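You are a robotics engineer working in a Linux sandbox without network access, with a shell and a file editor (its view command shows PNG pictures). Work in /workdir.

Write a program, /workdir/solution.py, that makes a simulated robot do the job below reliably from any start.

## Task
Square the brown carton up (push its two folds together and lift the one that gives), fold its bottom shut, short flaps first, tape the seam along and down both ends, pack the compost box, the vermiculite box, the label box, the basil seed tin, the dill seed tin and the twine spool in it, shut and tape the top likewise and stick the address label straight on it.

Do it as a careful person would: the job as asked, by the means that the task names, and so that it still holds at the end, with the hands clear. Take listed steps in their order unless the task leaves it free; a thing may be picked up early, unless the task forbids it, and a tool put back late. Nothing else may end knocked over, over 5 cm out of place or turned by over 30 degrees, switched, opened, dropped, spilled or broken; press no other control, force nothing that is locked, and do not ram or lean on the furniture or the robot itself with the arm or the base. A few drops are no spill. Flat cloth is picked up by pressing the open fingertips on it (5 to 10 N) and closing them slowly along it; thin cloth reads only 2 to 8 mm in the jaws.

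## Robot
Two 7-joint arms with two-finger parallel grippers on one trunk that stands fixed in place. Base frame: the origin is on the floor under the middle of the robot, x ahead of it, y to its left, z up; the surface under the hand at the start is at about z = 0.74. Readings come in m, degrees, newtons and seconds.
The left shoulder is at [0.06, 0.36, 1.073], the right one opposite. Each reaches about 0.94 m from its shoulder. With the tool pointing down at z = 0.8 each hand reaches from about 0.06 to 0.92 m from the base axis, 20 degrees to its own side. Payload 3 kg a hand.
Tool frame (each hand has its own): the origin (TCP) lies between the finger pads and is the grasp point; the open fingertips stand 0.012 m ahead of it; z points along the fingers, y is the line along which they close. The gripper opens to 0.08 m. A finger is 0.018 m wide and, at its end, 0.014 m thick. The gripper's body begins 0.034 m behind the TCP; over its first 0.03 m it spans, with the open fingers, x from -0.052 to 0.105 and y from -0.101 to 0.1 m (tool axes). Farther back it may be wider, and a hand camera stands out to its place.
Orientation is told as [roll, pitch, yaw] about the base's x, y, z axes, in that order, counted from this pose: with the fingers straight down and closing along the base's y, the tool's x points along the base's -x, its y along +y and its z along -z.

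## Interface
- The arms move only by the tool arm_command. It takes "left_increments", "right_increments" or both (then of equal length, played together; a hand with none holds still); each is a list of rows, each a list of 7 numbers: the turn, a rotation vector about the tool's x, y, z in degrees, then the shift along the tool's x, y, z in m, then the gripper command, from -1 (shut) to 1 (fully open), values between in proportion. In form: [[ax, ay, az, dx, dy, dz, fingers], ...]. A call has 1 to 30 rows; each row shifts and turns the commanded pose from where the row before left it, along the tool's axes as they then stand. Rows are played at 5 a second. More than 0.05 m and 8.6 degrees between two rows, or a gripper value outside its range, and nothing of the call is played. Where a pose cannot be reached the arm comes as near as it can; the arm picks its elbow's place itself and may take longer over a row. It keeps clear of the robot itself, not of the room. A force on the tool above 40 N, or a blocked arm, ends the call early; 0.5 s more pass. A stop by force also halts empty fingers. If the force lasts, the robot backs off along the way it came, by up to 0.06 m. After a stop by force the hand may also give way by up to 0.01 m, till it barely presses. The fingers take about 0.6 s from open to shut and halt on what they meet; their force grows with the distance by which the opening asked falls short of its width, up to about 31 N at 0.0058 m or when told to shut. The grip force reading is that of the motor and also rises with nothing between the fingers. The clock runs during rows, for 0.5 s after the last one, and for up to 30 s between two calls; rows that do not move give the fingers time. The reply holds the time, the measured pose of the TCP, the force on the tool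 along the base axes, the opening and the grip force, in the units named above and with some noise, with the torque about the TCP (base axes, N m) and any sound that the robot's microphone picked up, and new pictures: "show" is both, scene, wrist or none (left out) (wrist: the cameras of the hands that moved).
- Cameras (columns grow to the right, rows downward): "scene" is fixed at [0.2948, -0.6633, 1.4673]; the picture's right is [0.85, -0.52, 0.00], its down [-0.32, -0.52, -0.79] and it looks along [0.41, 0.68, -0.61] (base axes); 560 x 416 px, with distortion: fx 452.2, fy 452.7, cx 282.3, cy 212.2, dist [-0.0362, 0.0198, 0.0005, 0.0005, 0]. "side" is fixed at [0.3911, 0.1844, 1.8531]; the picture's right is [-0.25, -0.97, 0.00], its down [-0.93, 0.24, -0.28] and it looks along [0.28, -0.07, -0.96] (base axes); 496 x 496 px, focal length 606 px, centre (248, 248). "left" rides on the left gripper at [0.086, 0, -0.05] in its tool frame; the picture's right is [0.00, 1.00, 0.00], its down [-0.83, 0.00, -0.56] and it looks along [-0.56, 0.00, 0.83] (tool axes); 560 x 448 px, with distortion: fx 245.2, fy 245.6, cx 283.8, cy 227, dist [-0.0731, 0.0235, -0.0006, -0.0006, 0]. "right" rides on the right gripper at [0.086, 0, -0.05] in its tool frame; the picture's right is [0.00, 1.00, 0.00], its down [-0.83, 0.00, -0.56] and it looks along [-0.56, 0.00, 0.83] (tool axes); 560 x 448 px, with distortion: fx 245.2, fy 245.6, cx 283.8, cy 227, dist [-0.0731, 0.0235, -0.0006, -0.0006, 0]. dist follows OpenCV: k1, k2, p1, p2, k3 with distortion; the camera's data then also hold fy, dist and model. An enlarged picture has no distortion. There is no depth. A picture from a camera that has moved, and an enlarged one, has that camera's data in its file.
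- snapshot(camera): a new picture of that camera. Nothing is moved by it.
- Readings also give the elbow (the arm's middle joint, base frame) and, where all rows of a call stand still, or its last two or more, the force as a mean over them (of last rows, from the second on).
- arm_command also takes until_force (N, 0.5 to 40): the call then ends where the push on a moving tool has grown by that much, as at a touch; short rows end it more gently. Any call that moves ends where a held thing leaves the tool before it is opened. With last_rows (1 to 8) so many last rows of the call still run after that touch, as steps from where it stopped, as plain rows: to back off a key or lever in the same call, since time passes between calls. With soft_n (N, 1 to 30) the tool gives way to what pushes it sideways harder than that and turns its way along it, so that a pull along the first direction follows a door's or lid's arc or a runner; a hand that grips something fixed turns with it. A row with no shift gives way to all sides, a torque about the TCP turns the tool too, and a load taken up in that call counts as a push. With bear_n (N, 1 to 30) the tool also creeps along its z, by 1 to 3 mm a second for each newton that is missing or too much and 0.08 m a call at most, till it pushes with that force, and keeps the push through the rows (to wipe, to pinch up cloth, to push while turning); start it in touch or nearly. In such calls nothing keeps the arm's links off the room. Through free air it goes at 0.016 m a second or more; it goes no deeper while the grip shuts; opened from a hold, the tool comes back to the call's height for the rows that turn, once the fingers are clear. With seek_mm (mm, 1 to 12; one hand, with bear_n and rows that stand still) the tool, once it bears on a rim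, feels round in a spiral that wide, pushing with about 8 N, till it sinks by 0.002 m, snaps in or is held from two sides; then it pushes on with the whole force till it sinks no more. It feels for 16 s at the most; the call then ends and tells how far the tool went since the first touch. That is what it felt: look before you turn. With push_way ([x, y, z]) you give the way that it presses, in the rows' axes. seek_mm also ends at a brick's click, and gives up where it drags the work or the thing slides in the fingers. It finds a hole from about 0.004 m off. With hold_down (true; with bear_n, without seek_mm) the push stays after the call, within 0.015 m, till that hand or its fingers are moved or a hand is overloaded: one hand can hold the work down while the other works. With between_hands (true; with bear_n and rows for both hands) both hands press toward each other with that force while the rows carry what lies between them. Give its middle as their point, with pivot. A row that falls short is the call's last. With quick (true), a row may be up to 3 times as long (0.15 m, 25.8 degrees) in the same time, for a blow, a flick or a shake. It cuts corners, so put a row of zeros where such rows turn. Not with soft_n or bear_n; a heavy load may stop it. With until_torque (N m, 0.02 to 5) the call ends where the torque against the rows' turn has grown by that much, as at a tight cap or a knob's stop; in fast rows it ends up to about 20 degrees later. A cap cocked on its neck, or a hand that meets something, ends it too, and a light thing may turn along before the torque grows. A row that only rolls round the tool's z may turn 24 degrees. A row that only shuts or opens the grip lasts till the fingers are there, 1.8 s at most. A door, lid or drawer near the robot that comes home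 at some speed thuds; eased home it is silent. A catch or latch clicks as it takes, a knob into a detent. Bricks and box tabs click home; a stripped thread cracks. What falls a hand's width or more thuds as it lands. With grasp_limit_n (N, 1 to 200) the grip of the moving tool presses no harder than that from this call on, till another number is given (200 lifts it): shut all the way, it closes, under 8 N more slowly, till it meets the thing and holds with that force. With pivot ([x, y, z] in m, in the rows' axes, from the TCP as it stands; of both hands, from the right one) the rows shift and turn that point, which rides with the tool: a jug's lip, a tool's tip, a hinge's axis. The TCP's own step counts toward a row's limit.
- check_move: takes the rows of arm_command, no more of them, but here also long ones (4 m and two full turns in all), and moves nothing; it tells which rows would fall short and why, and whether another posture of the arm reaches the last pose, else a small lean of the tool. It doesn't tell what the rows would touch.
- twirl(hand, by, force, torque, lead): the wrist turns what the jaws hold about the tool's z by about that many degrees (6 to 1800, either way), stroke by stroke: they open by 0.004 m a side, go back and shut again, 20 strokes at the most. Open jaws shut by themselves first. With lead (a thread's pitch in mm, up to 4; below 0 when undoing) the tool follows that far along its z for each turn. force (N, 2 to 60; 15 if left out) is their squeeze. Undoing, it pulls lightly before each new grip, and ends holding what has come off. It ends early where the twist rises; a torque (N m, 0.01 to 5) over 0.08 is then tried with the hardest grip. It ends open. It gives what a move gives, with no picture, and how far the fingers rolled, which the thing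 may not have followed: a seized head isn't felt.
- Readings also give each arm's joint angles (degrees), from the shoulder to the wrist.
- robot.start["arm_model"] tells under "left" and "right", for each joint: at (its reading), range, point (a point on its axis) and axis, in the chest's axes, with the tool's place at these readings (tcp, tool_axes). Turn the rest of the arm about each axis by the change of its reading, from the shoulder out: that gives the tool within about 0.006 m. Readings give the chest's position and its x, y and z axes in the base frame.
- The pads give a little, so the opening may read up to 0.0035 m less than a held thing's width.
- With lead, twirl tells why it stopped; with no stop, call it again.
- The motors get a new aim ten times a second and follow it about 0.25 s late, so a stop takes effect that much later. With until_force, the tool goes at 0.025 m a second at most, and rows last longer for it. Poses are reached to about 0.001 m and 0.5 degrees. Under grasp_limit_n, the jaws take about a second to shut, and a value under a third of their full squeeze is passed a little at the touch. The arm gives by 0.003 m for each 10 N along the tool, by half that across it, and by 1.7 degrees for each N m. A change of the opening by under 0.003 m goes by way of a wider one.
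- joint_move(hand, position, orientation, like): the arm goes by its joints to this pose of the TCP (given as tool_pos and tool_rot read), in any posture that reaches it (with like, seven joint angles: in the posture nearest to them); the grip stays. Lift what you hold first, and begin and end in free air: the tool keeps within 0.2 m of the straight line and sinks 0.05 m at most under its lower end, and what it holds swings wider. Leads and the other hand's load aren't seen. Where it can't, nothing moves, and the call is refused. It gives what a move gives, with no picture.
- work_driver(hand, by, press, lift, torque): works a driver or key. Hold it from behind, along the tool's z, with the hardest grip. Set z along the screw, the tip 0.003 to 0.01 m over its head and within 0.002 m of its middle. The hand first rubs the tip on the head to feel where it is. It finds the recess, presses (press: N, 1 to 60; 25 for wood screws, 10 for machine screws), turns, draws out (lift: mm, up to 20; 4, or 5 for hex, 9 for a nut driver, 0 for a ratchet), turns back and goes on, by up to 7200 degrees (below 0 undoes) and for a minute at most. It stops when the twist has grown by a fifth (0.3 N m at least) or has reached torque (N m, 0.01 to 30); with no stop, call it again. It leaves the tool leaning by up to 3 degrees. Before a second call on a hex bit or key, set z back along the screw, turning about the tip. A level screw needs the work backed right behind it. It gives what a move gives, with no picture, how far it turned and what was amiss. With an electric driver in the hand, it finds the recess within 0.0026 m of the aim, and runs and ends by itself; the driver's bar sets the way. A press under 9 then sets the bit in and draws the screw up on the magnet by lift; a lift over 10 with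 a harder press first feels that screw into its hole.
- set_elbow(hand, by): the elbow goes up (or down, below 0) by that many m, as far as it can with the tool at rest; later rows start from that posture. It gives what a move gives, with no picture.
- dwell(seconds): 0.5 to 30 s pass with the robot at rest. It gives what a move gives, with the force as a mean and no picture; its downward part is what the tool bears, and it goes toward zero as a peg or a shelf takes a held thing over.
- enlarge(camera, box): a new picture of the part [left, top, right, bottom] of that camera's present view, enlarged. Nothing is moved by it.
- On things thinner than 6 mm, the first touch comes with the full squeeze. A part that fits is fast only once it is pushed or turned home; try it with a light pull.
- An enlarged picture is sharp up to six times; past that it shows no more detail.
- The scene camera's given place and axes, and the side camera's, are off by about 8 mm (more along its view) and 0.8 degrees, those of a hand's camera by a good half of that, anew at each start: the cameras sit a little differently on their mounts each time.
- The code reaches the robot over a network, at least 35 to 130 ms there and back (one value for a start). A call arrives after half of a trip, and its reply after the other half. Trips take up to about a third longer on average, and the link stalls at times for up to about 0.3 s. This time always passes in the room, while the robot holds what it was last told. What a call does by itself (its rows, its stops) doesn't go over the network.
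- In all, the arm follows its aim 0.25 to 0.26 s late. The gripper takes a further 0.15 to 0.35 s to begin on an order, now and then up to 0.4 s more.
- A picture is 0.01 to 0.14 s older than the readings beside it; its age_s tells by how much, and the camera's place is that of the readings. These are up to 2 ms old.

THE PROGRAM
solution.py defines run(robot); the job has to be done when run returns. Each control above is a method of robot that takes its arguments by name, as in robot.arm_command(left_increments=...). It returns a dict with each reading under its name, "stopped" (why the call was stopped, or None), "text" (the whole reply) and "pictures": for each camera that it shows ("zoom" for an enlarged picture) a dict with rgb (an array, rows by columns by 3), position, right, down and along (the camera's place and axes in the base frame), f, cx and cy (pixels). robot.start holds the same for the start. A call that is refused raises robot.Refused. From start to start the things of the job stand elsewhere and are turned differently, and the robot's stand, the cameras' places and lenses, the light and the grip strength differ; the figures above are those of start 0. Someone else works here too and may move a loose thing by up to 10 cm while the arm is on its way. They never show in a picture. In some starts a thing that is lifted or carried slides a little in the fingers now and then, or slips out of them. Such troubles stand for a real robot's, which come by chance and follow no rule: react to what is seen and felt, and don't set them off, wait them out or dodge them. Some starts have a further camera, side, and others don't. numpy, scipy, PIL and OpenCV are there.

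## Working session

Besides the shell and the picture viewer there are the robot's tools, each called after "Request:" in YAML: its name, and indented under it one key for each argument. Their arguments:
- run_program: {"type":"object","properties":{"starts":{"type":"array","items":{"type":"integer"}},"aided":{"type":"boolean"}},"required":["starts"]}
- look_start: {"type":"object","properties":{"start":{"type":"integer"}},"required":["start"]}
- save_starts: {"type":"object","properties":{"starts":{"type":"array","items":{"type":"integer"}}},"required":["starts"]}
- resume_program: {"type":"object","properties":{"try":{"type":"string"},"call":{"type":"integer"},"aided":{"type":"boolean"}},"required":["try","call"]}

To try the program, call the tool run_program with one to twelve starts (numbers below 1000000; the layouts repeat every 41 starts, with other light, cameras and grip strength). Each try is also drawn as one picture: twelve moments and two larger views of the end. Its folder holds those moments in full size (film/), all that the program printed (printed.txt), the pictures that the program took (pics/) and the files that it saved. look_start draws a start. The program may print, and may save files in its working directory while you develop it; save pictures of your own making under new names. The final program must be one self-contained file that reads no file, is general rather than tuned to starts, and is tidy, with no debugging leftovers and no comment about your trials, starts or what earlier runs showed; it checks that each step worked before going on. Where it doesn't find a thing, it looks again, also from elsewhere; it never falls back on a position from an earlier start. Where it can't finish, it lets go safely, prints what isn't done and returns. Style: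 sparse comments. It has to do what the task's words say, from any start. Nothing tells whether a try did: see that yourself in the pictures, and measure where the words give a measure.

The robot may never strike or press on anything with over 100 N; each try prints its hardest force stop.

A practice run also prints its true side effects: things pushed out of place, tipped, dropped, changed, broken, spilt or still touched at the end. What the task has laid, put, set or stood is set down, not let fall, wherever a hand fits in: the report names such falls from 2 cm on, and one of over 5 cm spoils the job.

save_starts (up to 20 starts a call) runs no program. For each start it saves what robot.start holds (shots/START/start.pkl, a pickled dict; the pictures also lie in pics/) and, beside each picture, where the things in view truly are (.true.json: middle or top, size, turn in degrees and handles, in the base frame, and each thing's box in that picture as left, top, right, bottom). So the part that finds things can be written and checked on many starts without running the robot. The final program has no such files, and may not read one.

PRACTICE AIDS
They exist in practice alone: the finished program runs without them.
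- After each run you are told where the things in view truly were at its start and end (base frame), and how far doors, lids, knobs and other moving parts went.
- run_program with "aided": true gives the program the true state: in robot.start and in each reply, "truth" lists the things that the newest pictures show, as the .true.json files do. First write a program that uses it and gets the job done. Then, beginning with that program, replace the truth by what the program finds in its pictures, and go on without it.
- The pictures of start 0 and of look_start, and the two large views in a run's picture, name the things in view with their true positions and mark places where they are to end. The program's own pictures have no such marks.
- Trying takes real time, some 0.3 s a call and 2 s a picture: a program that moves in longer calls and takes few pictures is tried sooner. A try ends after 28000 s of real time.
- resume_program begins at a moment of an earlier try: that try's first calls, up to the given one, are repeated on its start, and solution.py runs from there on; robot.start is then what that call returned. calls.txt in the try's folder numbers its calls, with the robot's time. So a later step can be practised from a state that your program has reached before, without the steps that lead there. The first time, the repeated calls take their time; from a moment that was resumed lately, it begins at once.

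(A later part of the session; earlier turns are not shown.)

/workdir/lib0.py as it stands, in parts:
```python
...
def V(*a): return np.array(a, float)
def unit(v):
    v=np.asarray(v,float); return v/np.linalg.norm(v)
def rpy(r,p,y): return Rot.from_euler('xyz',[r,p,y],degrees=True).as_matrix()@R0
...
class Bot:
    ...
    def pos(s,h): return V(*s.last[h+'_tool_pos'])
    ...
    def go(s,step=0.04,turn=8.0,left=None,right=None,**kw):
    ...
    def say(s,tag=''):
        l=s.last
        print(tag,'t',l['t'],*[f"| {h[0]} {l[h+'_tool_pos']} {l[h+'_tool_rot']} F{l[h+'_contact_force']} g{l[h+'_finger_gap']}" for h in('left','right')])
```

Request:
run_program:
  starts: [0]
  aided: true

```text
start 0: the program ran to its end; ended at 9 s after 10 calls; force stops 0; side effects: none; picture: runs/005_start0/film.png
truly, at the start (base frame, m): brown carton middle [0.634, 0.004, 0.742], turned -86.0 degrees; compost box middle [0.635, 0.193, 0.76], turned 109.0 degrees; brown carton inside top [0.589, 0.001, 0.818], turned -86.0 degrees; vermiculite box middle [0.852, 0.389, 0.758], turned -154.0 degrees; label box middle [0.634, 0.453, 0.75], turned -50.0 degrees; basil seed tin middle [0.6, 0.285, 0.752], turned -125.0 degrees; dill seed tin middle [0.766, 0.424, 0.752], turned 13.0 degrees; twine spool middle [0.725, 0.318, 0.76], turned -132.0 degrees; address label middle [0.89, -0.315, 0.815], turned -108.0 degrees; brown carton back wall middle [0.644, -0.146, 0.751], turned to 178.0 degrees (shut 90.0, open 0.0); brown carton back bottom flap middle [0.555, -0.151, 0.751], turned to 0.0 degrees (shut 90.0, open 0.0); brown carton right wall middle [0.646, -0.176, 0.744], turned to 2.0 degrees (shut 90.0, open 0.0); brown carton right bottom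 flap middle [0.561, -0.181, 0.744], turned to -0.0 degrees (shut 90.0, open 0.0); brown carton back top flap middle [0.732, -0.14, 0.751], turned to 0.0 degrees (shut 90.0, open 0.0); brown carton right top flap middle [0.73, -0.17, 0.744], turned to -0.0 degrees (shut 90.0, open 0.0); brown carton front bottom flap middle [0.545, -0.002, 0.742], turned to 0.0 degrees (shut 90.0, open 0.0)
truly, at the end (base frame, m): brown carton middle [0.634, 0.004, 0.742], turned -86.0 degrees; compost box middle [0.635, 0.193, 0.76], turned 109.0 degrees; brown carton inside top [0.589, 0.001, 0.818], turned -86.0 degrees; vermiculite box middle [0.852, 0.389, 0.758], turned -154.0 degrees; label box middle [0.634, 0.453, 0.75], turned -50.0 degrees; basil seed tin middle [0.6, 0.285, 0.752], turned -125.0 degrees; dill seed tin middle [0.766, 0.424, 0.752], turned 13.0 degrees; twine spool middle [0.725, 0.318, 0.76], turned -132.0 degrees; address label middle [0.89, -0.315, 0.815], turned -108.0 degrees; label feeder middle [0.915, -0.323, 0.777], turned -108.0 degrees; brown carton right top flap middle [0.73, -0.17, 0.744], turned to -0.0 degrees (shut 90.0, open 0.0); brown carton back top flap middle [0.732, -0.14, 0.751], turned to 0.0 degrees (shut 90.0, open 0.0); brown carton right wall middle [0.646, -0.176, 0.744], turned to 2.0 degrees (shut 90.0, open 0.0); brown carton back wall middle [0.644, -0.146, 0.751], turned to 178.0 degrees (shut 90.0, open 0.0); red tape gun middle [0.585, -0.427, 0.769], turned -95.0 degrees; brown carton right bottom flap middle [0.561, -0.181, 0.744], turned to -0.0 degrees (shut 90.0, open 0.0)
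truly, parts that move: brown carton back wall turns from 90 (shut) to 0 (open) degrees: 178 at the start, 178 to 178 on the way, 178 at the end; brown carton back bottom flap turns from 90 (shut) to 0 (open) degrees: 0 at the start, 0 to 0 on the way, 0 at the end; brown carton right wall turns from 90 (shut) to 0 (open) degrees: 2 at the start, 2 to 2 on the way, 2 at the end; brown carton right bottom flap turns from 90 (shut) to 0 (open) degrees: -0 at the start, -0 to -0 on the way, -0 at the end; brown carton back top flap turns from 90 (shut) to 0 (open) degrees: 0 at the start, 0 to 0 on the way, 0 at the end; brown carton right top flap turns from 90 (shut) to 0 (open) degrees: -0 at the start, -0 to -0 on the way, -0 at the end; brown carton front bottom flap turns from 90 (shut) to 0 (open) degrees: 0 at the start, 0 to 0 on the way, 0 at the end
[0.098, 0.028, 0.02], 'yaw': -50.0, 'tilt': 0, 'foot_top_z': [0.74, 0.76]}, {'name': 'basil seed tin', 'centre': [0.6, 0.285, 0.752], 'size': [0.045, 0.045, 0.025], 'yaw': -125.0, 'tilt': 0, 'foot_top_z': [0.74, 0.765]}, {'name': 'dill seed tin', 'centre': [0.766, 0.424, 0.752], 'size': [0.045, 0.045, 0.025], 'yaw': 13.0, 'tilt': 0, 'foot_top_z': [0.74, 0.765]}, {'name': 'twine spool', 'centre': [0.725, 0.318, 0.76], 'size': [0.042, 0.042, 0.04], 'yaw': -132.0, 'tilt': 0, 'foot_top_z': [0.74, 0.78]}, {'name': 'address label', 'centre': [0.89, -0.315, 0.815], 'size': [0.076, 0.114, 0.0], 'yaw': -108.0, 'tilt': 0, 'foot_top_z': [0.814, 0.816]}, {'name': 'red tape gun', 'centre': [0.585, -0.427, 0.769], 'size': [0.307, 0.125, 0.058], 'yaw': -95.0, 'tilt': 0, 'foot_top_z': [0.74, 0.798], 'handles': [[0.576, -0.332, 0.769]]}, {'name': 'brown carton right wall', 'centre': [0.646, -0.176, 0.744], 'moves': 'turns', 'axis': [-1.0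, -0.06, 0.0], 'pivot': [0.641, -0.101, 0.743], 'now': 2.0, 'shut_open': [90.0, 0.0]}, {'name': 'brown carton right bottom flap', 'centre': [0.561, -0.181, 0.744], 'handles': [[0.53, -0.159, 0.744]], 'moves': 'turns', 'axis': [-0.06, 1.0, -0.03], 'pivot': [0.599, -0.179, 0.744], 'now': -0.0, 'shut_open': [90.0, 0.0]}, {'name': 'brown carton back wall', 'centre': [0.644, -0.146, 0.751], 'moves': 'turns', 'axis': [-1.0, -0.06, 0.0], 'pivot': [0.65, -0.25, 0.749], 'now': 178.0, 'shut_open': [90.0, 0.0]}, {'name': 'brown carton back bottom flap', 'centre': [0.555, -0.151, 0.751], 'handles': [[0.527, -0.187, 0.751]], 'moves': 'turns', 'axis': [0.06, -1.0, 0.0], 'pivot': [0.593, -0.149, 0.751], 'now': 0.0, 'shut_open': [90.0, 0.0]}, {'name': 'brown carton right top flap', 'centre': [0.73, -0.17, 0.744], 'handles': [[0.76, -0.168, 0.744]], 'moves': 'turns', 'axis': [0.06, -1.0, 0.03], 'pivot': [0.692, -0.173, 0.744], 'now': -0.0, 'shut_open': [90.0, 0.0]}, {'name': 'label feeder', 'centre': [0.915, -0.323, 0.777], 'size': [0.12, 0.118, 0.075], 'yaw': -108.0, 'tilt': 0, 'foot_top_z': [0.74, 0.815]}]
 t 4.5 | l [0.4742, 0.3208, 0.9932] [0.0, 0.0, 0.0] F[0.3, -0.5, -0.7] g0.0802 | r [0.5487, -0.45, 0.9504] [0.0, 0.1, 0.1] F[0.0, 0.1, -0.6] g0.0803
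 t 6.9 | l [0.474, 0.3205, 0.9935] [0.0, 0.0, 0.0] F[0.1, -0.4, 0.5] g0.0802 | r [0.5199, -0.4511, 0.8605] [-0.3, -25.1, -0.1] F[-0.8, -0.2, -1.1] g0.0803
 t 9.2 | l [0.4739, 0.3208, 0.9934] [0.0, 0.0, 0.0] F[0.1, -0.8, -0.7] g0.0802 | r [0.7604, -0.2996, 0.8996] [0.1, -9.6, 0.2] F[-1.0, -0.4, 0.2] g0.0803
```

```bash
cd /workdir; ls runs/005_start0 runs/005_start0/pics; cat runs/005_start0/calls.txt | cut -c1-200; cut -c1-400 runs/005_start0/printed.txt | head -60
cat > tools/mont.py <<'E'
import sys
from PIL import Image, ImageDraw
# mont.py out cols [scale] files...
out=sys.argv[1]; cols=int(sys.argv[2]); a=sys.argv[3:]
sc=1
try: sc=float(a[0]); a=a[1:]
except ValueError: pass
ims=[Image.open(f).convert('RGB') for f in a]
ims=[m.resize((int(m.width*sc),int(m.height*sc)),Image.LANCZOS) for m in ims]
W=max(m.width for m in ims);H=max(m.height for m in ims)
o=Image.new('RGB',(W*cols,H*((len(ims)+cols-1)//cols)))
for i,m in enumerate(ims):
    ImageDraw.Draw(m).text((2,2),a[i].split('/')[-1][:-4] if len(set(x.split('/')[1] for x in a))==1 else a[i].split('/')[1]+' '+a[i].split('/')[-1][:-4],fill=(255,0,255))
    o.paste(m,((i%cols)*W,(i//cols)*H))
o.save(out)
E
python3 tools/mont.py tmp/a.png 3 runs/005_start0/pics/*zoom*.png
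```

```text
runs/005_start0:
calls.txt
film
film.png
pics
printed.txt
solution.py

runs/005_start0/pics:
000_left.json
000_left.png
000_right.json
000_right.png
000_scene.json
000_scene.png
000_side.json
000_side.png
001_zoom.json
001_zoom.png
002_zoom.json
002_zoom.png
003_zoom.json
003_zoom.png
004_zoom.json
004_zoom.png
005_zoom.json
005_zoom.png
006_zoom.json
006_zoom.png
007_right.json
007_right.png
007_scene.json
007_scene.png
008_right.json
008_right.png
009_right.json
009_right.png
010_right.json
010_right.png
1 0.1 s enlarge
2 0.3 s enlarge
3 0.4 s enlarge
4 0.6 s enlarge
5 0.7 s enlarge
6 0.8 s enlarge
7 2.9 s arm_command
8 4.5 s arm_command
9 6.9 s arm_command
10 9.2 s arm_command
1.84 times; it has an f, cx and cy of its own
dict_keys(['stopped', 'text', '1.84 times; it has an f, cx and cy of its own', 'truth', 'pictures'])
 t 2.9 | l [0.474, 0.321, 0.9933] [0.0, 0.0, 0.0] F[1.0, 0.1, -0.3] g0.0802 | r [0.6209, -0.4201, 0.9995] [0.2, 33.9, 0.2] F[-0.5, 1.2, 0.5] g0.0803
t: 2.9
left_tool_pos: [0.474, 0.321, 0.9933]
left_tool_rot: [0.0, 0.0, 0.0]
left_contact_force: [1.0, 0.1, -0.3]
left_ft_torque: [-0.03, 0.03, -0.01]
left_finger_gap: 0.0802
left_gripper_force: 0.0
left_joint angles: [1.2, -16.6, 4.3, 149.1, 1.6, 47.4, 4.2]
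left_elbow: [0.047, 0.3567, 1.3977]
right_tool_pos: [0.6209, -0.4201, 0.9995]
right_tool_rot: [0.2, 33.9, 0.2]
right_contact_force: [-0.5, 1.2, 0.5]
right_ft_torque: [-0.07, -0.05, 0.02]
right_finger_gap: 0.0803
right_gripper_force: 0.1
right_joint angles: [-1.1, 28.7, -5.0, 86.8, -1.0, 98.3, -6.2]
right_elbow: [0.2863, -0.3714, 1.3097]
right joints allow a turn about the tool's z of: [130.0, -210.0]
chest position: [-0.0002, 0.0002, 1.073]
chest axes: [[1.0, -0.0001, 0.0001], [0.0001, 1.0, -0.0004], [-0.0001, 0.0004, 1.0]]
[{'name': 'brown carton', 'centre': [0.634, 0.004, 0.742], 'size': [0.21, 0.101, 0.004], 'yaw': -86.0, 'tilt': 0, 'foot_top_z': [0.74, 0.743]}, {'name': 'compost box', 'centre': [0.635, 0.193, 0.76], 'size': [0.078, 0.052, 0.04], 'yaw': 109.0, 'tilt': 0, 'foot_top_z': [0.74, 0.78]}, {'name': 'brown carton inside', 'top': [0.589, 0.001, 0.818], 'size': [0.198, 0.138], 'yaw': -86.0}, {'name': 'vermi
 t 4.5 | l [0.4742, 0.3208, 0.9932] [0.0, 0.0, 0.0] F[0.3, -0.5, -0.7] g0.0802 | r [0.5487, -0.45, 0.9504] [0.0, 0.1, 0.1] F[0.0, 0.1, -0.6] g0.0803
 t 6.9 | l [0.474, 0.3205, 0.9935] [0.0, 0.0, 0.0] F[0.1, -0.4, 0.5] g0.0802 | r [0.5199, -0.4511, 0.8605] [-0.3, -25.1, -0.1] F[-0.8, -0.2, -1.1] g0.0803
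 t 9.2 | l [0.4739, 0.3208, 0.9934] [0.0, 0.0, 0.0] F[0.1, -0.8, -0.7] g0.0802 | r [0.7604, -0.2996, 0.8996] [0.1, -9.6, 0.2] F[-1.0, -0.4, 0.2] g0.0803
```

View /workdir/tmp/a.png

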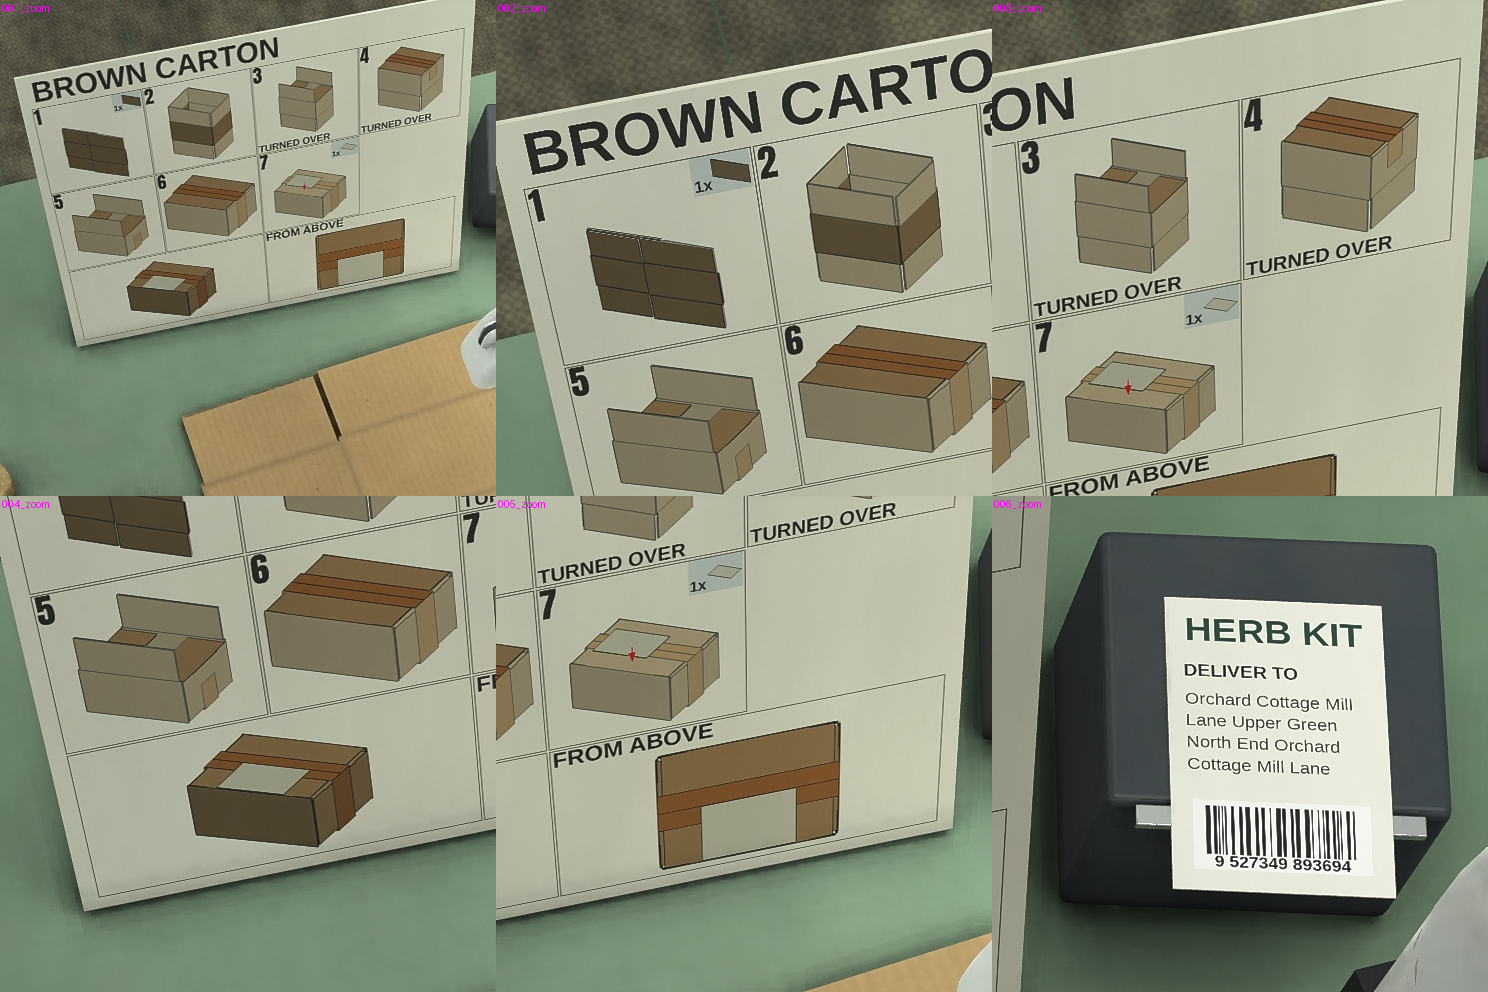

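```bash
cd /workdir; python3 tools/mont.py tmp/a.png 2 1.5 runs/005_start0/pics/0{07,08,09,10}_right.png
```

```text
(no output)
```

View /workdir/tmp/a.png

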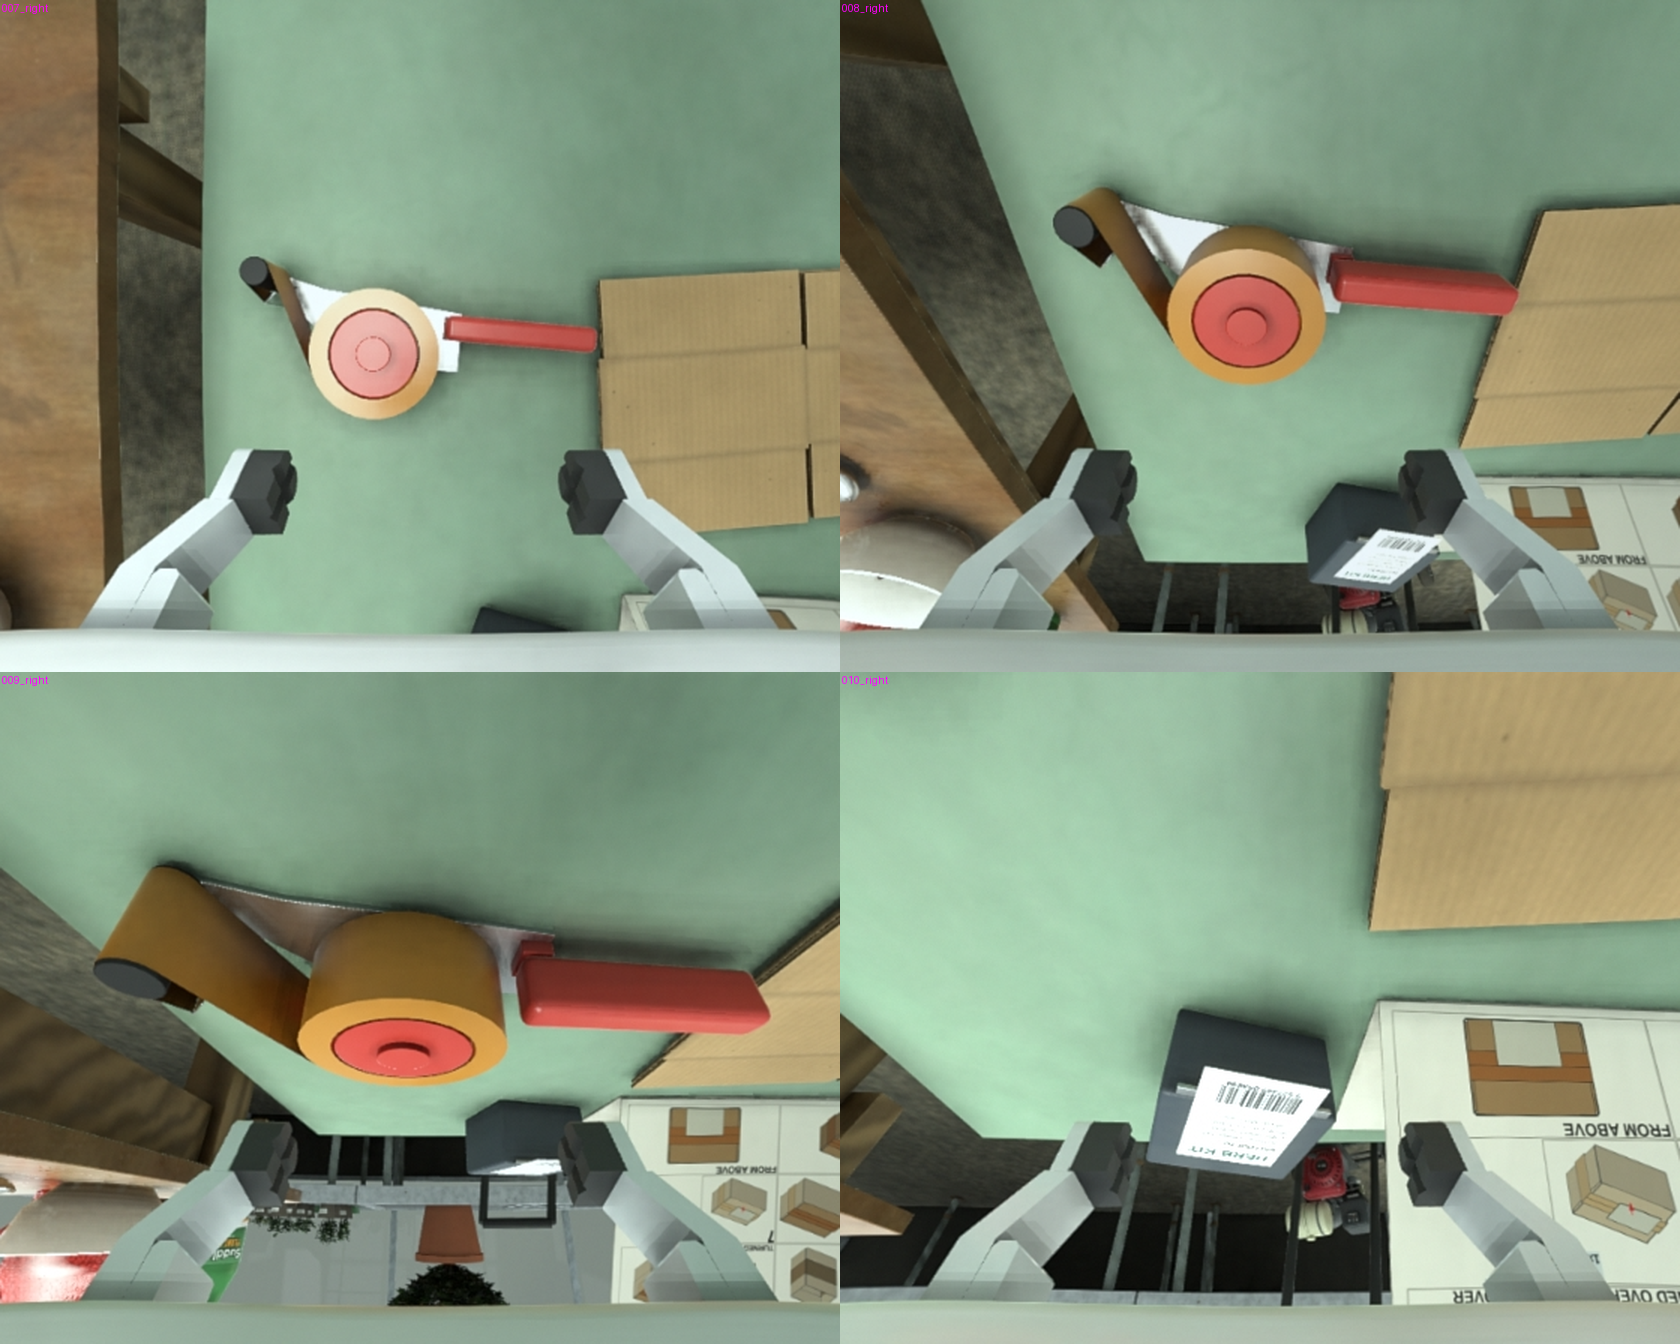

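```bash
cd /workdir; cat >> lib0.py <<'E'

CAM=V(0.086,0,-0.05); CAX=np.array([[0,-0.827,-0.5623],[1,0,0],[0,-0.5623,0.827]])
def campose(eye,target,right):
    a=unit(np.asarray(target)-eye); r=np.asarray(right,float); r=unit(r-a*(r@a)); d=np.cross(a,r)
    R=np.column_stack([r,d,a])@CAX.T
    U,_,W=np.linalg.svd(R); R=U@W
    return eye-R@CAM,R
def project(pic,P):
    P=np.atleast_2d(P)-pic['position']
    x=P@pic['right']/(P@pic['along']); y=P@pic['down']/(P@pic['along'])
    if 'dist' in pic:
        k1,k2,p1,p2,k3=pic['dist']; r2=x*x+y*y; g=1+k1*r2+k2*r2*r2+k3*r2**3
        x,y=x*g+2*p1*x*y+p2*(r2+2*x*x),y*g+p1*(r2+2*y*y)+2*p2*x*y
    return np.stack([pic['cx']+pic['f']*x,pic['cy']+pic.get('fy',pic['f'])*y],-1)
def zoom(b,cam,P,half):
    pic=b.last['pictures'].get(cam) or b.r.start['pictures'][cam]
    u,v=project(pic,P)[0]; H,W=pic['rgb'].shape[:2]
    u=min(max(u,half),W-half); v=min(max(v,half),H-half)
    return b.r.enlarge(camera=cam,box=[int(u-half),int(v-half),int(u+half),int(v+half)])
E
cat > exp.py <<'E'
def run(robot):
    b=Bot(robot)
    N=V(0.56,-0.56,0.78)
    b.go(right=[campose(V(0.56,-0.56,1.03),V(0.56,-0.56,0.74),(0,1,0))],show='wrist'); b.say(); zoom(b,'right',N,47)
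    b.go(right=[campose(V(0.58,-0.43,1.03),V(0.58,-0.43,0.74),(0,1,0))],show='wrist'); b.say(); zoom(b,'right',V(0.585,-0.427,0.77),160)
    b.go(right=[campose(V(0.72,-0.56,0.95),N,(0,1,0))],show='wrist'); b.say(); zoom(b,'right',N,55)
    b.go(right=[campose(V(0.68,-0.66,0.95),N,(0.5,1,0))],show='wrist'); b.say(); zoom(b,'right',N,55)
    b.go(right=[campose(V(0.56,-0.72,0.93),N,(-1,0,0))],show='wrist'); b.say(); zoom(b,'right',N,55)
    b.go(right=[campose(V(0.42,-0.40,0.88),V(0.58,-0.38,0.77),(0,1,0))],show='wrist'); b.say(); zoom(b,'right',V(0.58,-0.35,0.77),120)
E
cat lib0.py exp.py > solution.py
```

```text
(no output)
```

Request:
run_program:
  starts: [0]

```text
start 0: the program ran to its end; ended at 14 s after 12 calls; force stops 0; side effects: none; picture: runs/006_start0/film.png
truly, at the start (base frame, m): brown carton middle [0.634, 0.004, 0.742], turned -86.0 degrees; compost box middle [0.635, 0.193, 0.76], turned 109.0 degrees; brown carton inside top [0.589, 0.001, 0.818], turned -86.0 degrees; vermiculite box middle [0.852, 0.389, 0.758], turned -154.0 degrees; label box middle [0.634, 0.453, 0.75], turned -50.0 degrees; basil seed tin middle [0.6, 0.285, 0.752], turned -125.0 degrees; dill seed tin middle [0.766, 0.424, 0.752], turned 13.0 degrees; twine spool middle [0.725, 0.318, 0.76], turned -132.0 degrees; address label middle [0.89, -0.315, 0.815], turned -108.0 degrees; brown carton back wall middle [0.644, -0.146, 0.751], turned to 178.0 degrees (shut 90.0, open 0.0); brown carton back bottom flap middle [0.555, -0.151, 0.751], turned to 0.0 degrees (shut 90.0, open 0.0); brown carton right wall middle [0.646, -0.176, 0.744], turned to 2.0 degrees (shut 90.0, open 0.0); brown carton right bottom flap middle [0.561, -0.181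, 0.744], turned to -0.0 degrees (shut 90.0, open 0.0); brown carton back top flap middle [0.732, -0.14, 0.751], turned to 0.0 degrees (shut 90.0, open 0.0); brown carton right top flap middle [0.73, -0.17, 0.744], turned to -0.0 degrees (shut 90.0, open 0.0); brown carton front bottom flap middle [0.545, -0.002, 0.742], turned to 0.0 degrees (shut 90.0, open 0.0)
truly, at the end (base frame, m): brown carton middle [0.634, 0.004, 0.742], turned -86.0 degrees; compost box middle [0.635, 0.193, 0.76], turned 109.0 degrees; brown carton inside top [0.589, 0.001, 0.818], turned -86.0 degrees; vermiculite box middle [0.852, 0.389, 0.758], turned -154.0 degrees; label box middle [0.634, 0.453, 0.75], turned -50.0 degrees; basil seed tin middle [0.6, 0.285, 0.752], turned -125.0 degrees; dill seed tin middle [0.766, 0.424, 0.752], turned 13.0 degrees; twine spool middle [0.725, 0.318, 0.76], turned -132.0 degrees; address label middle [0.89, -0.315, 0.815], turned -108.0 degrees; red tape gun middle [0.585, -0.427, 0.769], turned -95.0 degrees; brown carton right bottom flap middle [0.561, -0.181, 0.744], turned to -0.0 degrees (shut 90.0, open 0.0); brown carton back bottom flap middle [0.555, -0.151, 0.751], turned to 0.0 degrees (shut 90.0, open 0.0); brown carton right wall middle [0.646, -0.176, 0.744], turned to 2.0 degrees (shut 90.0, open 0.0); brown carton back wall middle [0.644, -0.146, 0.751], turned to 178.0 degrees (shut 90.0, open 0.0); brown carton right top flap middle [0.73, -0.17, 0.744], turned to -0.0 degrees (shut 90.0, open 0.0); brown carton back top flap middle [0.732, -0.14, 0.751], turned to 0.0 degrees (shut 90.0, open 0.0)
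truly, parts that move: brown carton back wall turns from 90 (shut) to 0 (open) degrees: 178 at the start, 178 to 178 on the way, 178 at the end; brown carton back bottom flap turns from 90 (shut) to 0 (open) degrees: 0 at the start, 0 to 0 on the way, 0 at the end; brown carton right wall turns from 90 (shut) to 0 (open) degrees: 2 at the start, 2 to 2 on the way, 2 at the end; brown carton right bottom flap turns from 90 (shut) to 0 (open) degrees: -0 at the start, -0 to -0 on the way, -0 at the end; brown carton back top flap turns from 90 (shut) to 0 (open) degrees: 0 at the start, 0 to 0 on the way, 0 at the end; brown carton right top flap turns from 90 (shut) to 0 (open) degrees: -0 at the start, -0 to -0 on the way, -0 at the end; brown carton front bottom flap turns from 90 (shut) to 0 (open) degrees: 0 at the start, 0 to 0 on the way, 0 at the end; brown carton left bottom flap turns from 90 (shut) to 0 (open) degrees: 0 at the start, 0 to 0 on the way, 0 at the end
 t 2.8 | l [0.4739, 0.321, 0.9934] [0.0, 0.0, 0.0] F[0.8, 0.1, -0.3] g0.0802 | r [0.6049, -0.5592, 0.9408] [0.3, 34.1, 0.2] F[-0.2, 0.7, 0.7] g0.0803
 t 4.4 | l [0.4739, 0.3208, 0.9935] [0.0, 0.0, 0.0] F[-0.1, 0.0, -0.9] g0.0802 | r [0.6212, -0.4295, 0.9397] [-0.1, 34.1, 0.0] F[-0.5, -1.2, -0.2] g0.0803
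 t 6.1 | l [0.4741, 0.3206, 0.9934] [0.0, 0.0, 0.0] F[-0.2, -0.5, -1.3] g0.0802 | r [0.6522, -0.4912, 0.8988] [-0.2, 54.4, -0.4] F[0.5, 1.2, -0.6] g0.0803
 t 7.1 | l [0.4739, 0.3208, 0.9935] [0.0, 0.0, 0.0] F[0.3, -1.0, -0.1] g0.0802 | r [0.6515, -0.4914, 0.8995] [-0.2, 54.6, -0.3] F[-0.1, 0.3, -0.3] g0.0803
 t 10.9 | l [0.4739, 0.3209, 0.9934] [0.0, 0.0, 0.0] F[-0.5, -0.2, -0.5] g0.0802 | r [0.5592, -0.6259, 0.8995] [0.2, -12.7, 90.0] F[0.4, -0.1, 1.0] g0.0803
 t 13.8 | l [0.4739, 0.3206, 0.9936] [0.0, 0.0, 0.0] F[0.9, -0.9, -0.6] g0.0802 | r [0.5185, -0.3906, 0.8646] [3.5, -21.2, 3.3] F[0.3, -0.7, 0.8] g0.0803
```

```bash
cd /workdir; cat runs/006_start0/printed.txt | grep -v '^ t'; python3 tools/mont.py tmp/a.png 3 runs/006_start0/pics/*zoom*.png
```

```text
(no output)
```

View /workdir/tmp/a.png

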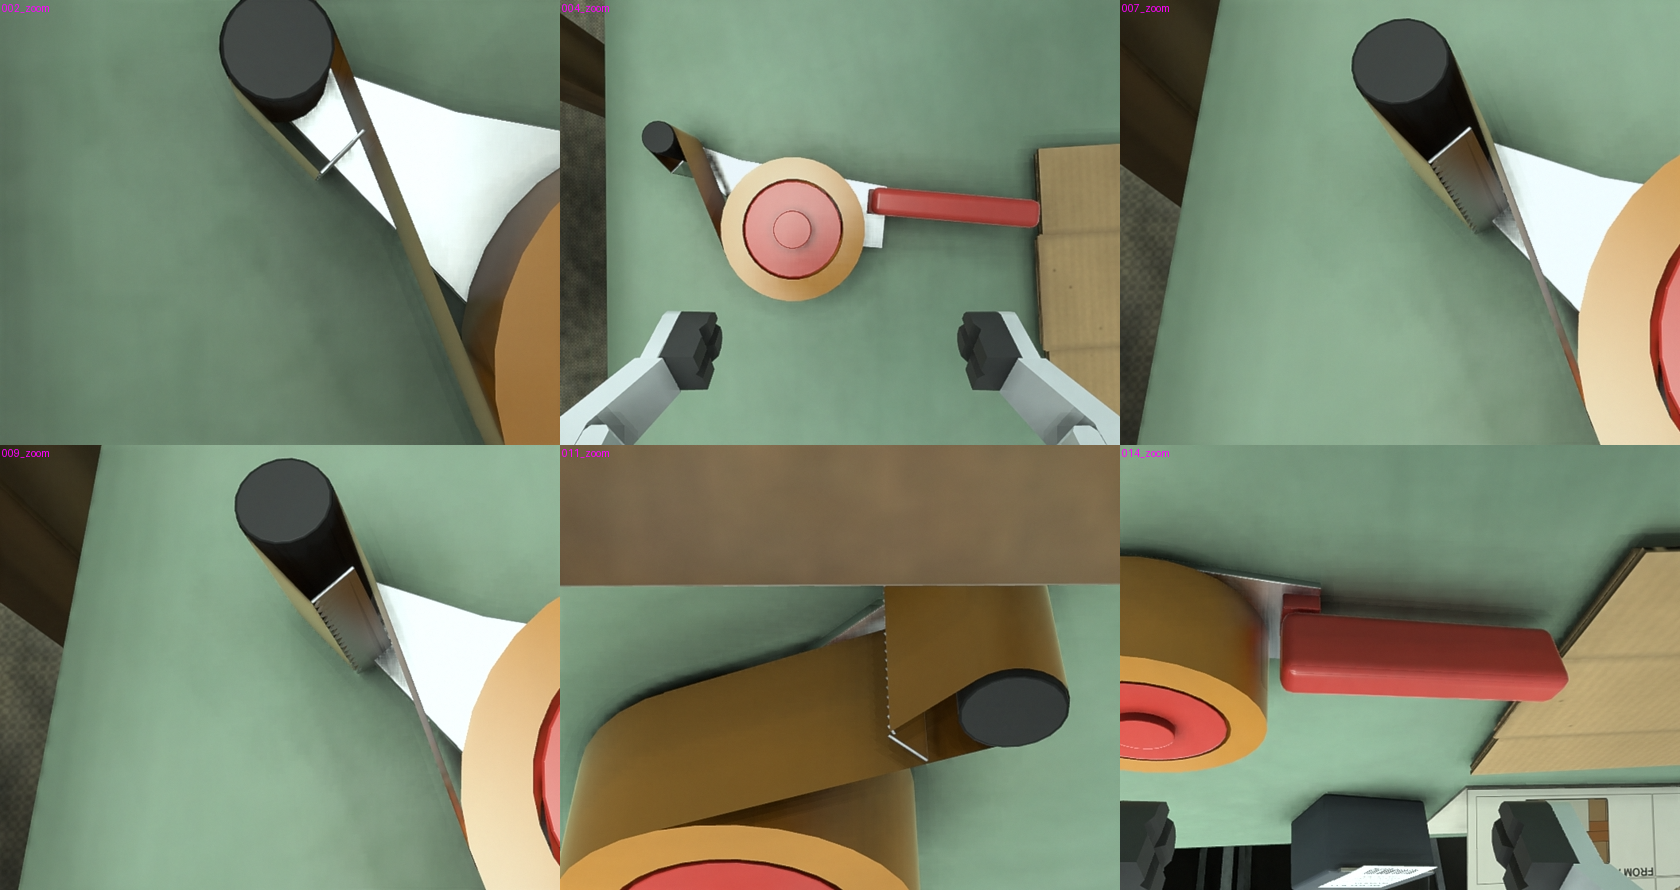

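```bash
cd /workdir; cat >> lib0.py <<'E'
def tr(b,snap=None,keys=('carton',)):
    t=b.last.get('truth') if snap is None else b.r.snapshot(camera=snap)['truth']
    out=[]
    for x in t or []:
        n=x['name']
        if n=='brown carton': out.append(f"C{x['centre']} yaw{x['yaw']} tilt{x['tilt']}")
        elif 'now' in x: out.append(''.join(w[0] for w in n.split()[2:])+f"={x['now']:.0f}")
    print('   truth',' '.join(out))
    return {x['name']:x for x in t or []}
def short(b):
    l=b.last
    return [x for x in l['text'].split('\n') if not any(x.startswith(k) for k in('t:','left_','right_','chest','right joints','left joints'))]
E
cat > exp.py <<'E'
def run(robot):
    b=Bot(robot)
    # pictures of the left hand from the right hand's camera
    b.go(left=[(V(0.5,0.15,0.95),rpy(0,0,0))],right=[campose(V(0.5,-0.2,1.02),V(0.5,0.15,1.02),(-1,0,0))],show='wrist'); b.say(); print(short(b)); zoom(b,'right',V(0.5,0.15,1.02),130)
    b.go(left=[(V(0.5,0.15,0.95),rpy(0,0,-90))],right=[(None,None)],show='wrist'); b.say(); zoom(b,'right',V(0.5,0.15,1.02),130)
    b.go(left=[(V(0.45,0.35,1.0),rpy(0,0,0))],right=[(V(0.5,-0.2,1.0),rpy(0,0,0))])
    c=V(0.639,-0.071,0)
    b.go(right=[(c+V(0,0,0.78),rpy(0,0,4))]); b.say()
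    b.go(right=[(c+V(0,0,0.75),None)],until_force=5); b.say(); print(short(b))
    for i in range(2):
        b.last=robot.arm_command(right_increments=[[0,0,0,0,0,0,1]]*3); b.say('still'); print(short(b))
    for i in range(2):
        b.last=robot.arm_command(right_increments=[[0,0,0,0,0,0.001,1]]+[[0,0,0,0,0,0,1]]*3); b.say('1mm')
    tr(b,'side')
    b.go(right=[(V(0.42,0,b.pos('right')[2]),rpy(0,0,-20))],step=0.015,bear_n=8); b.say('drag'); print(short(b))
    tr(b,'side')
    b.go(right=[(b.pos('right'),rpy(0,0,0))],turn=3,bear_n=8); b.say('drag')
    tr(b,'side')
    b.go(right=[(b.pos('right')+V(0,0,0.1),None)]); b.say('up')
    tr(b,'side')
E
cat lib0.py exp.py > solution.py
```

```text
(no output)
```

Request:
run_program:
  starts: [0]
  aided: true

```text
start 0: the program ran to its end; ended at 27 s after 18 calls; force stops 0; side effects: none; picture: runs/007_start0/film.png
truly, at the start (base frame, m): brown carton middle [0.634, 0.004, 0.742], turned -86.0 degrees; compost box middle [0.635, 0.193, 0.76], turned 109.0 degrees; brown carton inside top [0.589, 0.001, 0.818], turned -86.0 degrees; vermiculite box middle [0.852, 0.389, 0.758], turned -154.0 degrees; label box middle [0.634, 0.453, 0.75], turned -50.0 degrees; basil seed tin middle [0.6, 0.285, 0.752], turned -125.0 degrees; dill seed tin middle [0.766, 0.424, 0.752], turned 13.0 degrees; twine spool middle [0.725, 0.318, 0.76], turned -132.0 degrees; address label middle [0.89, -0.315, 0.815], turned -108.0 degrees; brown carton back wall middle [0.644, -0.146, 0.751], turned to 178.0 degrees (shut 90.0, open 0.0); brown carton back bottom flap middle [0.555, -0.151, 0.751], turned to 0.0 degrees (shut 90.0, open 0.0); brown carton right wall middle [0.646, -0.176, 0.744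], turned to 2.0 degrees (shut 90.0, open 0.0); brown carton right bottom flap middle [0.561, -0.181, 0.744], turned to -0.0 degrees (shut 90.0, open 0.0); brown carton back top flap middle [0.732, -0.14, 0.751], turned to 0.0 degrees (shut 90.0, open 0.0); brown carton right top flap middle [0.73, -0.17, 0.744], turned to -0.0 degrees (shut 90.0, open 0.0); brown carton front bottom flap middle [0.545, -0.002, 0.742], turned to 0.0 degrees (shut 90.0, open 0.0)
truly, at the end (base frame, m): brown carton middle [0.449, 0.068, 0.742], turned -101.0 degrees; compost box middle [0.635, 0.193, 0.76], turned 109.0 degrees; brown carton inside top [0.405, 0.076, 0.818], turned -101.0 degrees; vermiculite box middle [0.852, 0.389, 0.758], turned -154.0 degrees; label box middle [0.634, 0.453, 0.75], turned -50.0 degrees; basil seed tin middle [0.6, 0.285, 0.752], turned -125.0 degrees; dill seed tin middle [0.766, 0.424, 0.752], turned 13.0 degrees; twine spool middle [0.725, 0.318, 0.76], turned -132.0 degrees; address label middle [0.89, -0.315, 0.815], turned -108.0 degrees; brown carton back wall middle [0.421, -0.079, 0.751], turned to 178.0 degrees (shut 90.0, open 0.0); brown carton back bottom flap middle [0.334, -0.062, 0.751], turned to 0.0 degrees (shut 90.0, open 0.0); brown carton left wall middle [0.455, 0.098, 0.748], turned to 2.0 degrees (shut 90.0, open 0.0); brown carton right wall middle [0.415, -0.109, 0.744], turned to 2.0 degrees (shut 90.0, open 0.0); brown carton front bottom flap middle [0.362, 0.085, 0.742], turned to 0.1 degrees (shut 90.0, open 0.0); brown carton left bottom flap middle [0.371, 0.114, 0.748], turned to 0.0 degrees (shut 90.0, open 0.0); brown carton back top flap middle [0.508, -0.096, 0.751], turned to 0.0 degrees (shut 90.0,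 open 0.0)
truly, parts that move: brown carton back wall turns from 90 (shut) to 0 (open) degrees: 178 at the start, 178 to 178 on the way, 178 at the end; brown carton back bottom flap turns from 90 (shut) to 0 (open) degrees: 0 at the start, 0 to 0 on the way, 0 at the end; brown carton right wall turns from 90 (shut) to 0 (open) degrees: 2 at the start, 2 to 2 on the way, 2 at the end; brown carton right bottom flap turns from 90 (shut) to 0 (open) degrees: -0 at the start, -0 to -0 on the way, 0 at the end; brown carton back top flap turns from 90 (shut) to 0 (open) degrees: 0 at the start, 0 to 0 on the way, 0 at the end; brown carton right top flap turns from 90 (shut) to 0 (open) degrees: -0 at the start, -0 to -0 on the way, -0 at the end; brown carton front bottom flap turns from 90 (shut) to 0 (open) degrees: 0 at the start, 0 to 0.1 on the way, 0.1 at the end; brown carton left bottom flap turns from 90 (shut) to 0 (open) degrees: 0 at the start, 0 to 0 on the way, 0 at the end
 t 3.2 | l [0.501, 0.1501, 0.9493] [0.0, 0.0, 0.0] F[-0.4, 0.7, -0.1] g0.0802 | r [0.4995, -0.1098, 1.0627] [-0.9, -56.0, 90.6] F[-0.4, 0.8, -0.1] g0.0803
[]
 t 6.4 | l [0.4989, 0.149, 0.9508] [-0.2, 0.2, -90.1] F[-0.1, -0.5, -0.8] g0.0802 | r [0.4999, -0.1098, 1.0628] [-0.5, -55.9, 90.2] F[0.4, -0.7, 0.3] g0.0803
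 t 12.0 | l [0.4493, 0.3509, 0.9991] [-0.3, 0.0, 0.0] F[-0.3, 0.5, 0.5] g0.0802 | r [0.6399, -0.0707, 0.7803] [-0.1, 0.1, 4.1] F[-0.5, 0.0, 0.4] g0.0803
stopped stopped in row 1 (right hand): the force on the tool changed by as much as was asked; the commanded pose now lies on the row's line, as far along as the tool got
 t 13.6 | l [0.4493, 0.351, 0.9991] [-0.3, 0.0, 0.0] F[0.3, 0.4, -0.3] g0.0802 | r [0.6384, -0.0702, 0.7648] [-0.2, 0.0, 4.1] F[-0.7, -0.5, 0.5] g0.0803
["stopped in row 1 (right hand): the force on the tool changed by as much as was asked; the commanded pose now lies on the row's line, as far along as the tool got"]
still t 14.8 | l [0.4493, 0.351, 0.9991] [-0.3, 0.0, 0.0] F[-0.7, 0.5, -0.2] g0.0802 | r [0.6387, -0.0705, 0.7648] [-0.1, -0.1, 4.1] F[0.0, 0.3, 0.3] g0.0803
[]
still t 16.1 | l [0.4493, 0.351, 0.9991] [-0.3, 0.0, 0.0] F[0.4, 0.2, -0.2] g0.0802 | r [0.6387, -0.0705, 0.7648] [-0.1, -0.1, 4.1] F[-0.5, 0.5, 0.5] g0.0803
[]
1mm t 17.5 | l [0.4493, 0.351, 0.9991] [-0.3, 0.0, 0.0] F[0.1, 0.5, -0.1] g0.0802 | r [0.6387, -0.0704, 0.7647] [-0.2, -0.1, 4.1] F[-0.2, -0.1, 2.3] g0.0803
1mm t 18.9 | l [0.4492, 0.351, 0.9992] [-0.3, 0.0, 0.0] F[1.4, -0.1, -0.3] g0.0802 | r [0.6387, -0.0704, 0.7646] [-0.2, -0.1, 4.1] F[-0.7, -0.4, 5.0] g0.0803
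   truth C[0.634, 0.004, 0.742] yaw-86.0 tilt0 bw=178 lw=2 rw=2 bbf=0 btf=0 fbf=0 ftf=0
drag t 22.9 | l [0.4493, 0.3509, 0.9991] [-0.3, 0.0, 0.0] F[0.2, -0.2, -0.4] g0.0802 | r [0.4209, -0.0008, 0.7647] [-0.3, -0.2, -19.8] F[1.1, -1.2, 6.8] g0.0803
[]
   truth C[0.454, 0.064, 0.742] yaw-109.0 tilt0 bw=178 lw=2 fbf=0 rw=2 bbf=0 ftf=0 btf=0
drag t 25.1 | l [0.4492, 0.3509, 0.9992] [-0.3, 0.0, 0.0] F[0.3, 0.2, -0.6] g0.0802 | r [0.4194, -0.0003, 0.7646] [0.0, 0.1, -0.7] F[-2.2, 0.9, 7.3] g0.0803
   truth C[0.449, 0.068, 0.742] yaw-101.0 tilt0 bw=178 fbf=0 lw=2 bbf=0 rw=2 lbf=0 rbf=0
up t 26.4 | l [0.4495, 0.3509, 0.9992] [-0.4, 0.1, 0.0] F[0.7, -0.1, -0.5] g0.0802 | r [0.4195, -0.0023, 0.8611] [0.5, 0.0, -0.4] F[-0.4, -0.4, 0.5] g0.0803
   truth C[0.449, 0.068, 0.742] yaw-101.0 tilt0 bw=178 bbf=0 lw=2 rw=2 fbf=0 lbf=0 btf=0
```

```bash
cd /workdir; ls runs/007_start0/pics/*.png; cat > tools/cam.py <<'E'
import json,sys,numpy as np,cv2
sys.path.insert(0,'/workdir')
from lib0 import *
def load(f):
    d=json.load(open(f[:-4]+'.json')); d={k:(np.array(v) if isinstance(v,list) else v) for k,v in d.items()}
    d['rgb']=cv2.imread(f)[:,:,::-1].copy(); return d
E
cat > tmp/x.py <<'E'
import sys,glob; sys.path.insert(0,'tools')
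from cam import *
fs=sorted(glob.glob('runs/007_start0/pics/*zoom.png'))
out=[]
for f,(p,R,ax) in zip(fs,[(V(0.501,0.1501,0.9493),rpy(0,0,0),0),(V(0.4989,0.149,0.9508),rpy(-.2,.2,-90.1),1)]):
    pic=load(f); im=cv2.resize(pic['rgb'],None,fx=1.6,fy=1.6,interpolation=cv2.INTER_CUBIC)
    e=R[:,ax]
    for a in np.arange(-0.12,0.121,0.02):
        q=project(pic,[p+e*a+R[:,2]*0.02,p+e*a-R[:,2]*0.24])*1.6
        cv2.line(im,tuple(q[0].astype(int)),tuple(q[1].astype(int)),(255,0,255),1); cv2.putText(im,f'{a*100:.0f}',tuple(q[0].astype(int)),0,0.4,(255,255,0))
    for z in np.arange(-0.24,0.021,0.02):
        q=project(pic,[p-e*.12+R[:,2]*z,p+e*.12+R[:,2]*z])*1.6
        cv2.line(im,tuple(q[0].astype(int)),tuple(q[1].astype(int)),(255,0,255),1); cv2.putText(im,f'{z*100:.0f}',tuple(q[0].astype(int)),0,0.4,(255,255,0))
    out.append(im)
cv2.imwrite('tmp/a.png',np.hstack(out)[:,:,::-1])
E
python3 tmp/x.py
```

```text
runs/007_start0/pics/000_left.png
runs/007_start0/pics/000_right.png
runs/007_start0/pics/000_scene.png
runs/007_start0/pics/000_side.png
runs/007_start0/pics/001_left.png
runs/007_start0/pics/001_right.png
runs/007_start0/pics/002_zoom.png
runs/007_start0/pics/003_left.png
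runs/007_start0/pics/003_right.png
runs/007_start0/pics/005_zoom.png
runs/007_start0/pics/015_side.png
runs/007_start0/pics/018_side.png
runs/007_start0/pics/020_side.png
runs/007_start0/pics/022_side.png
```

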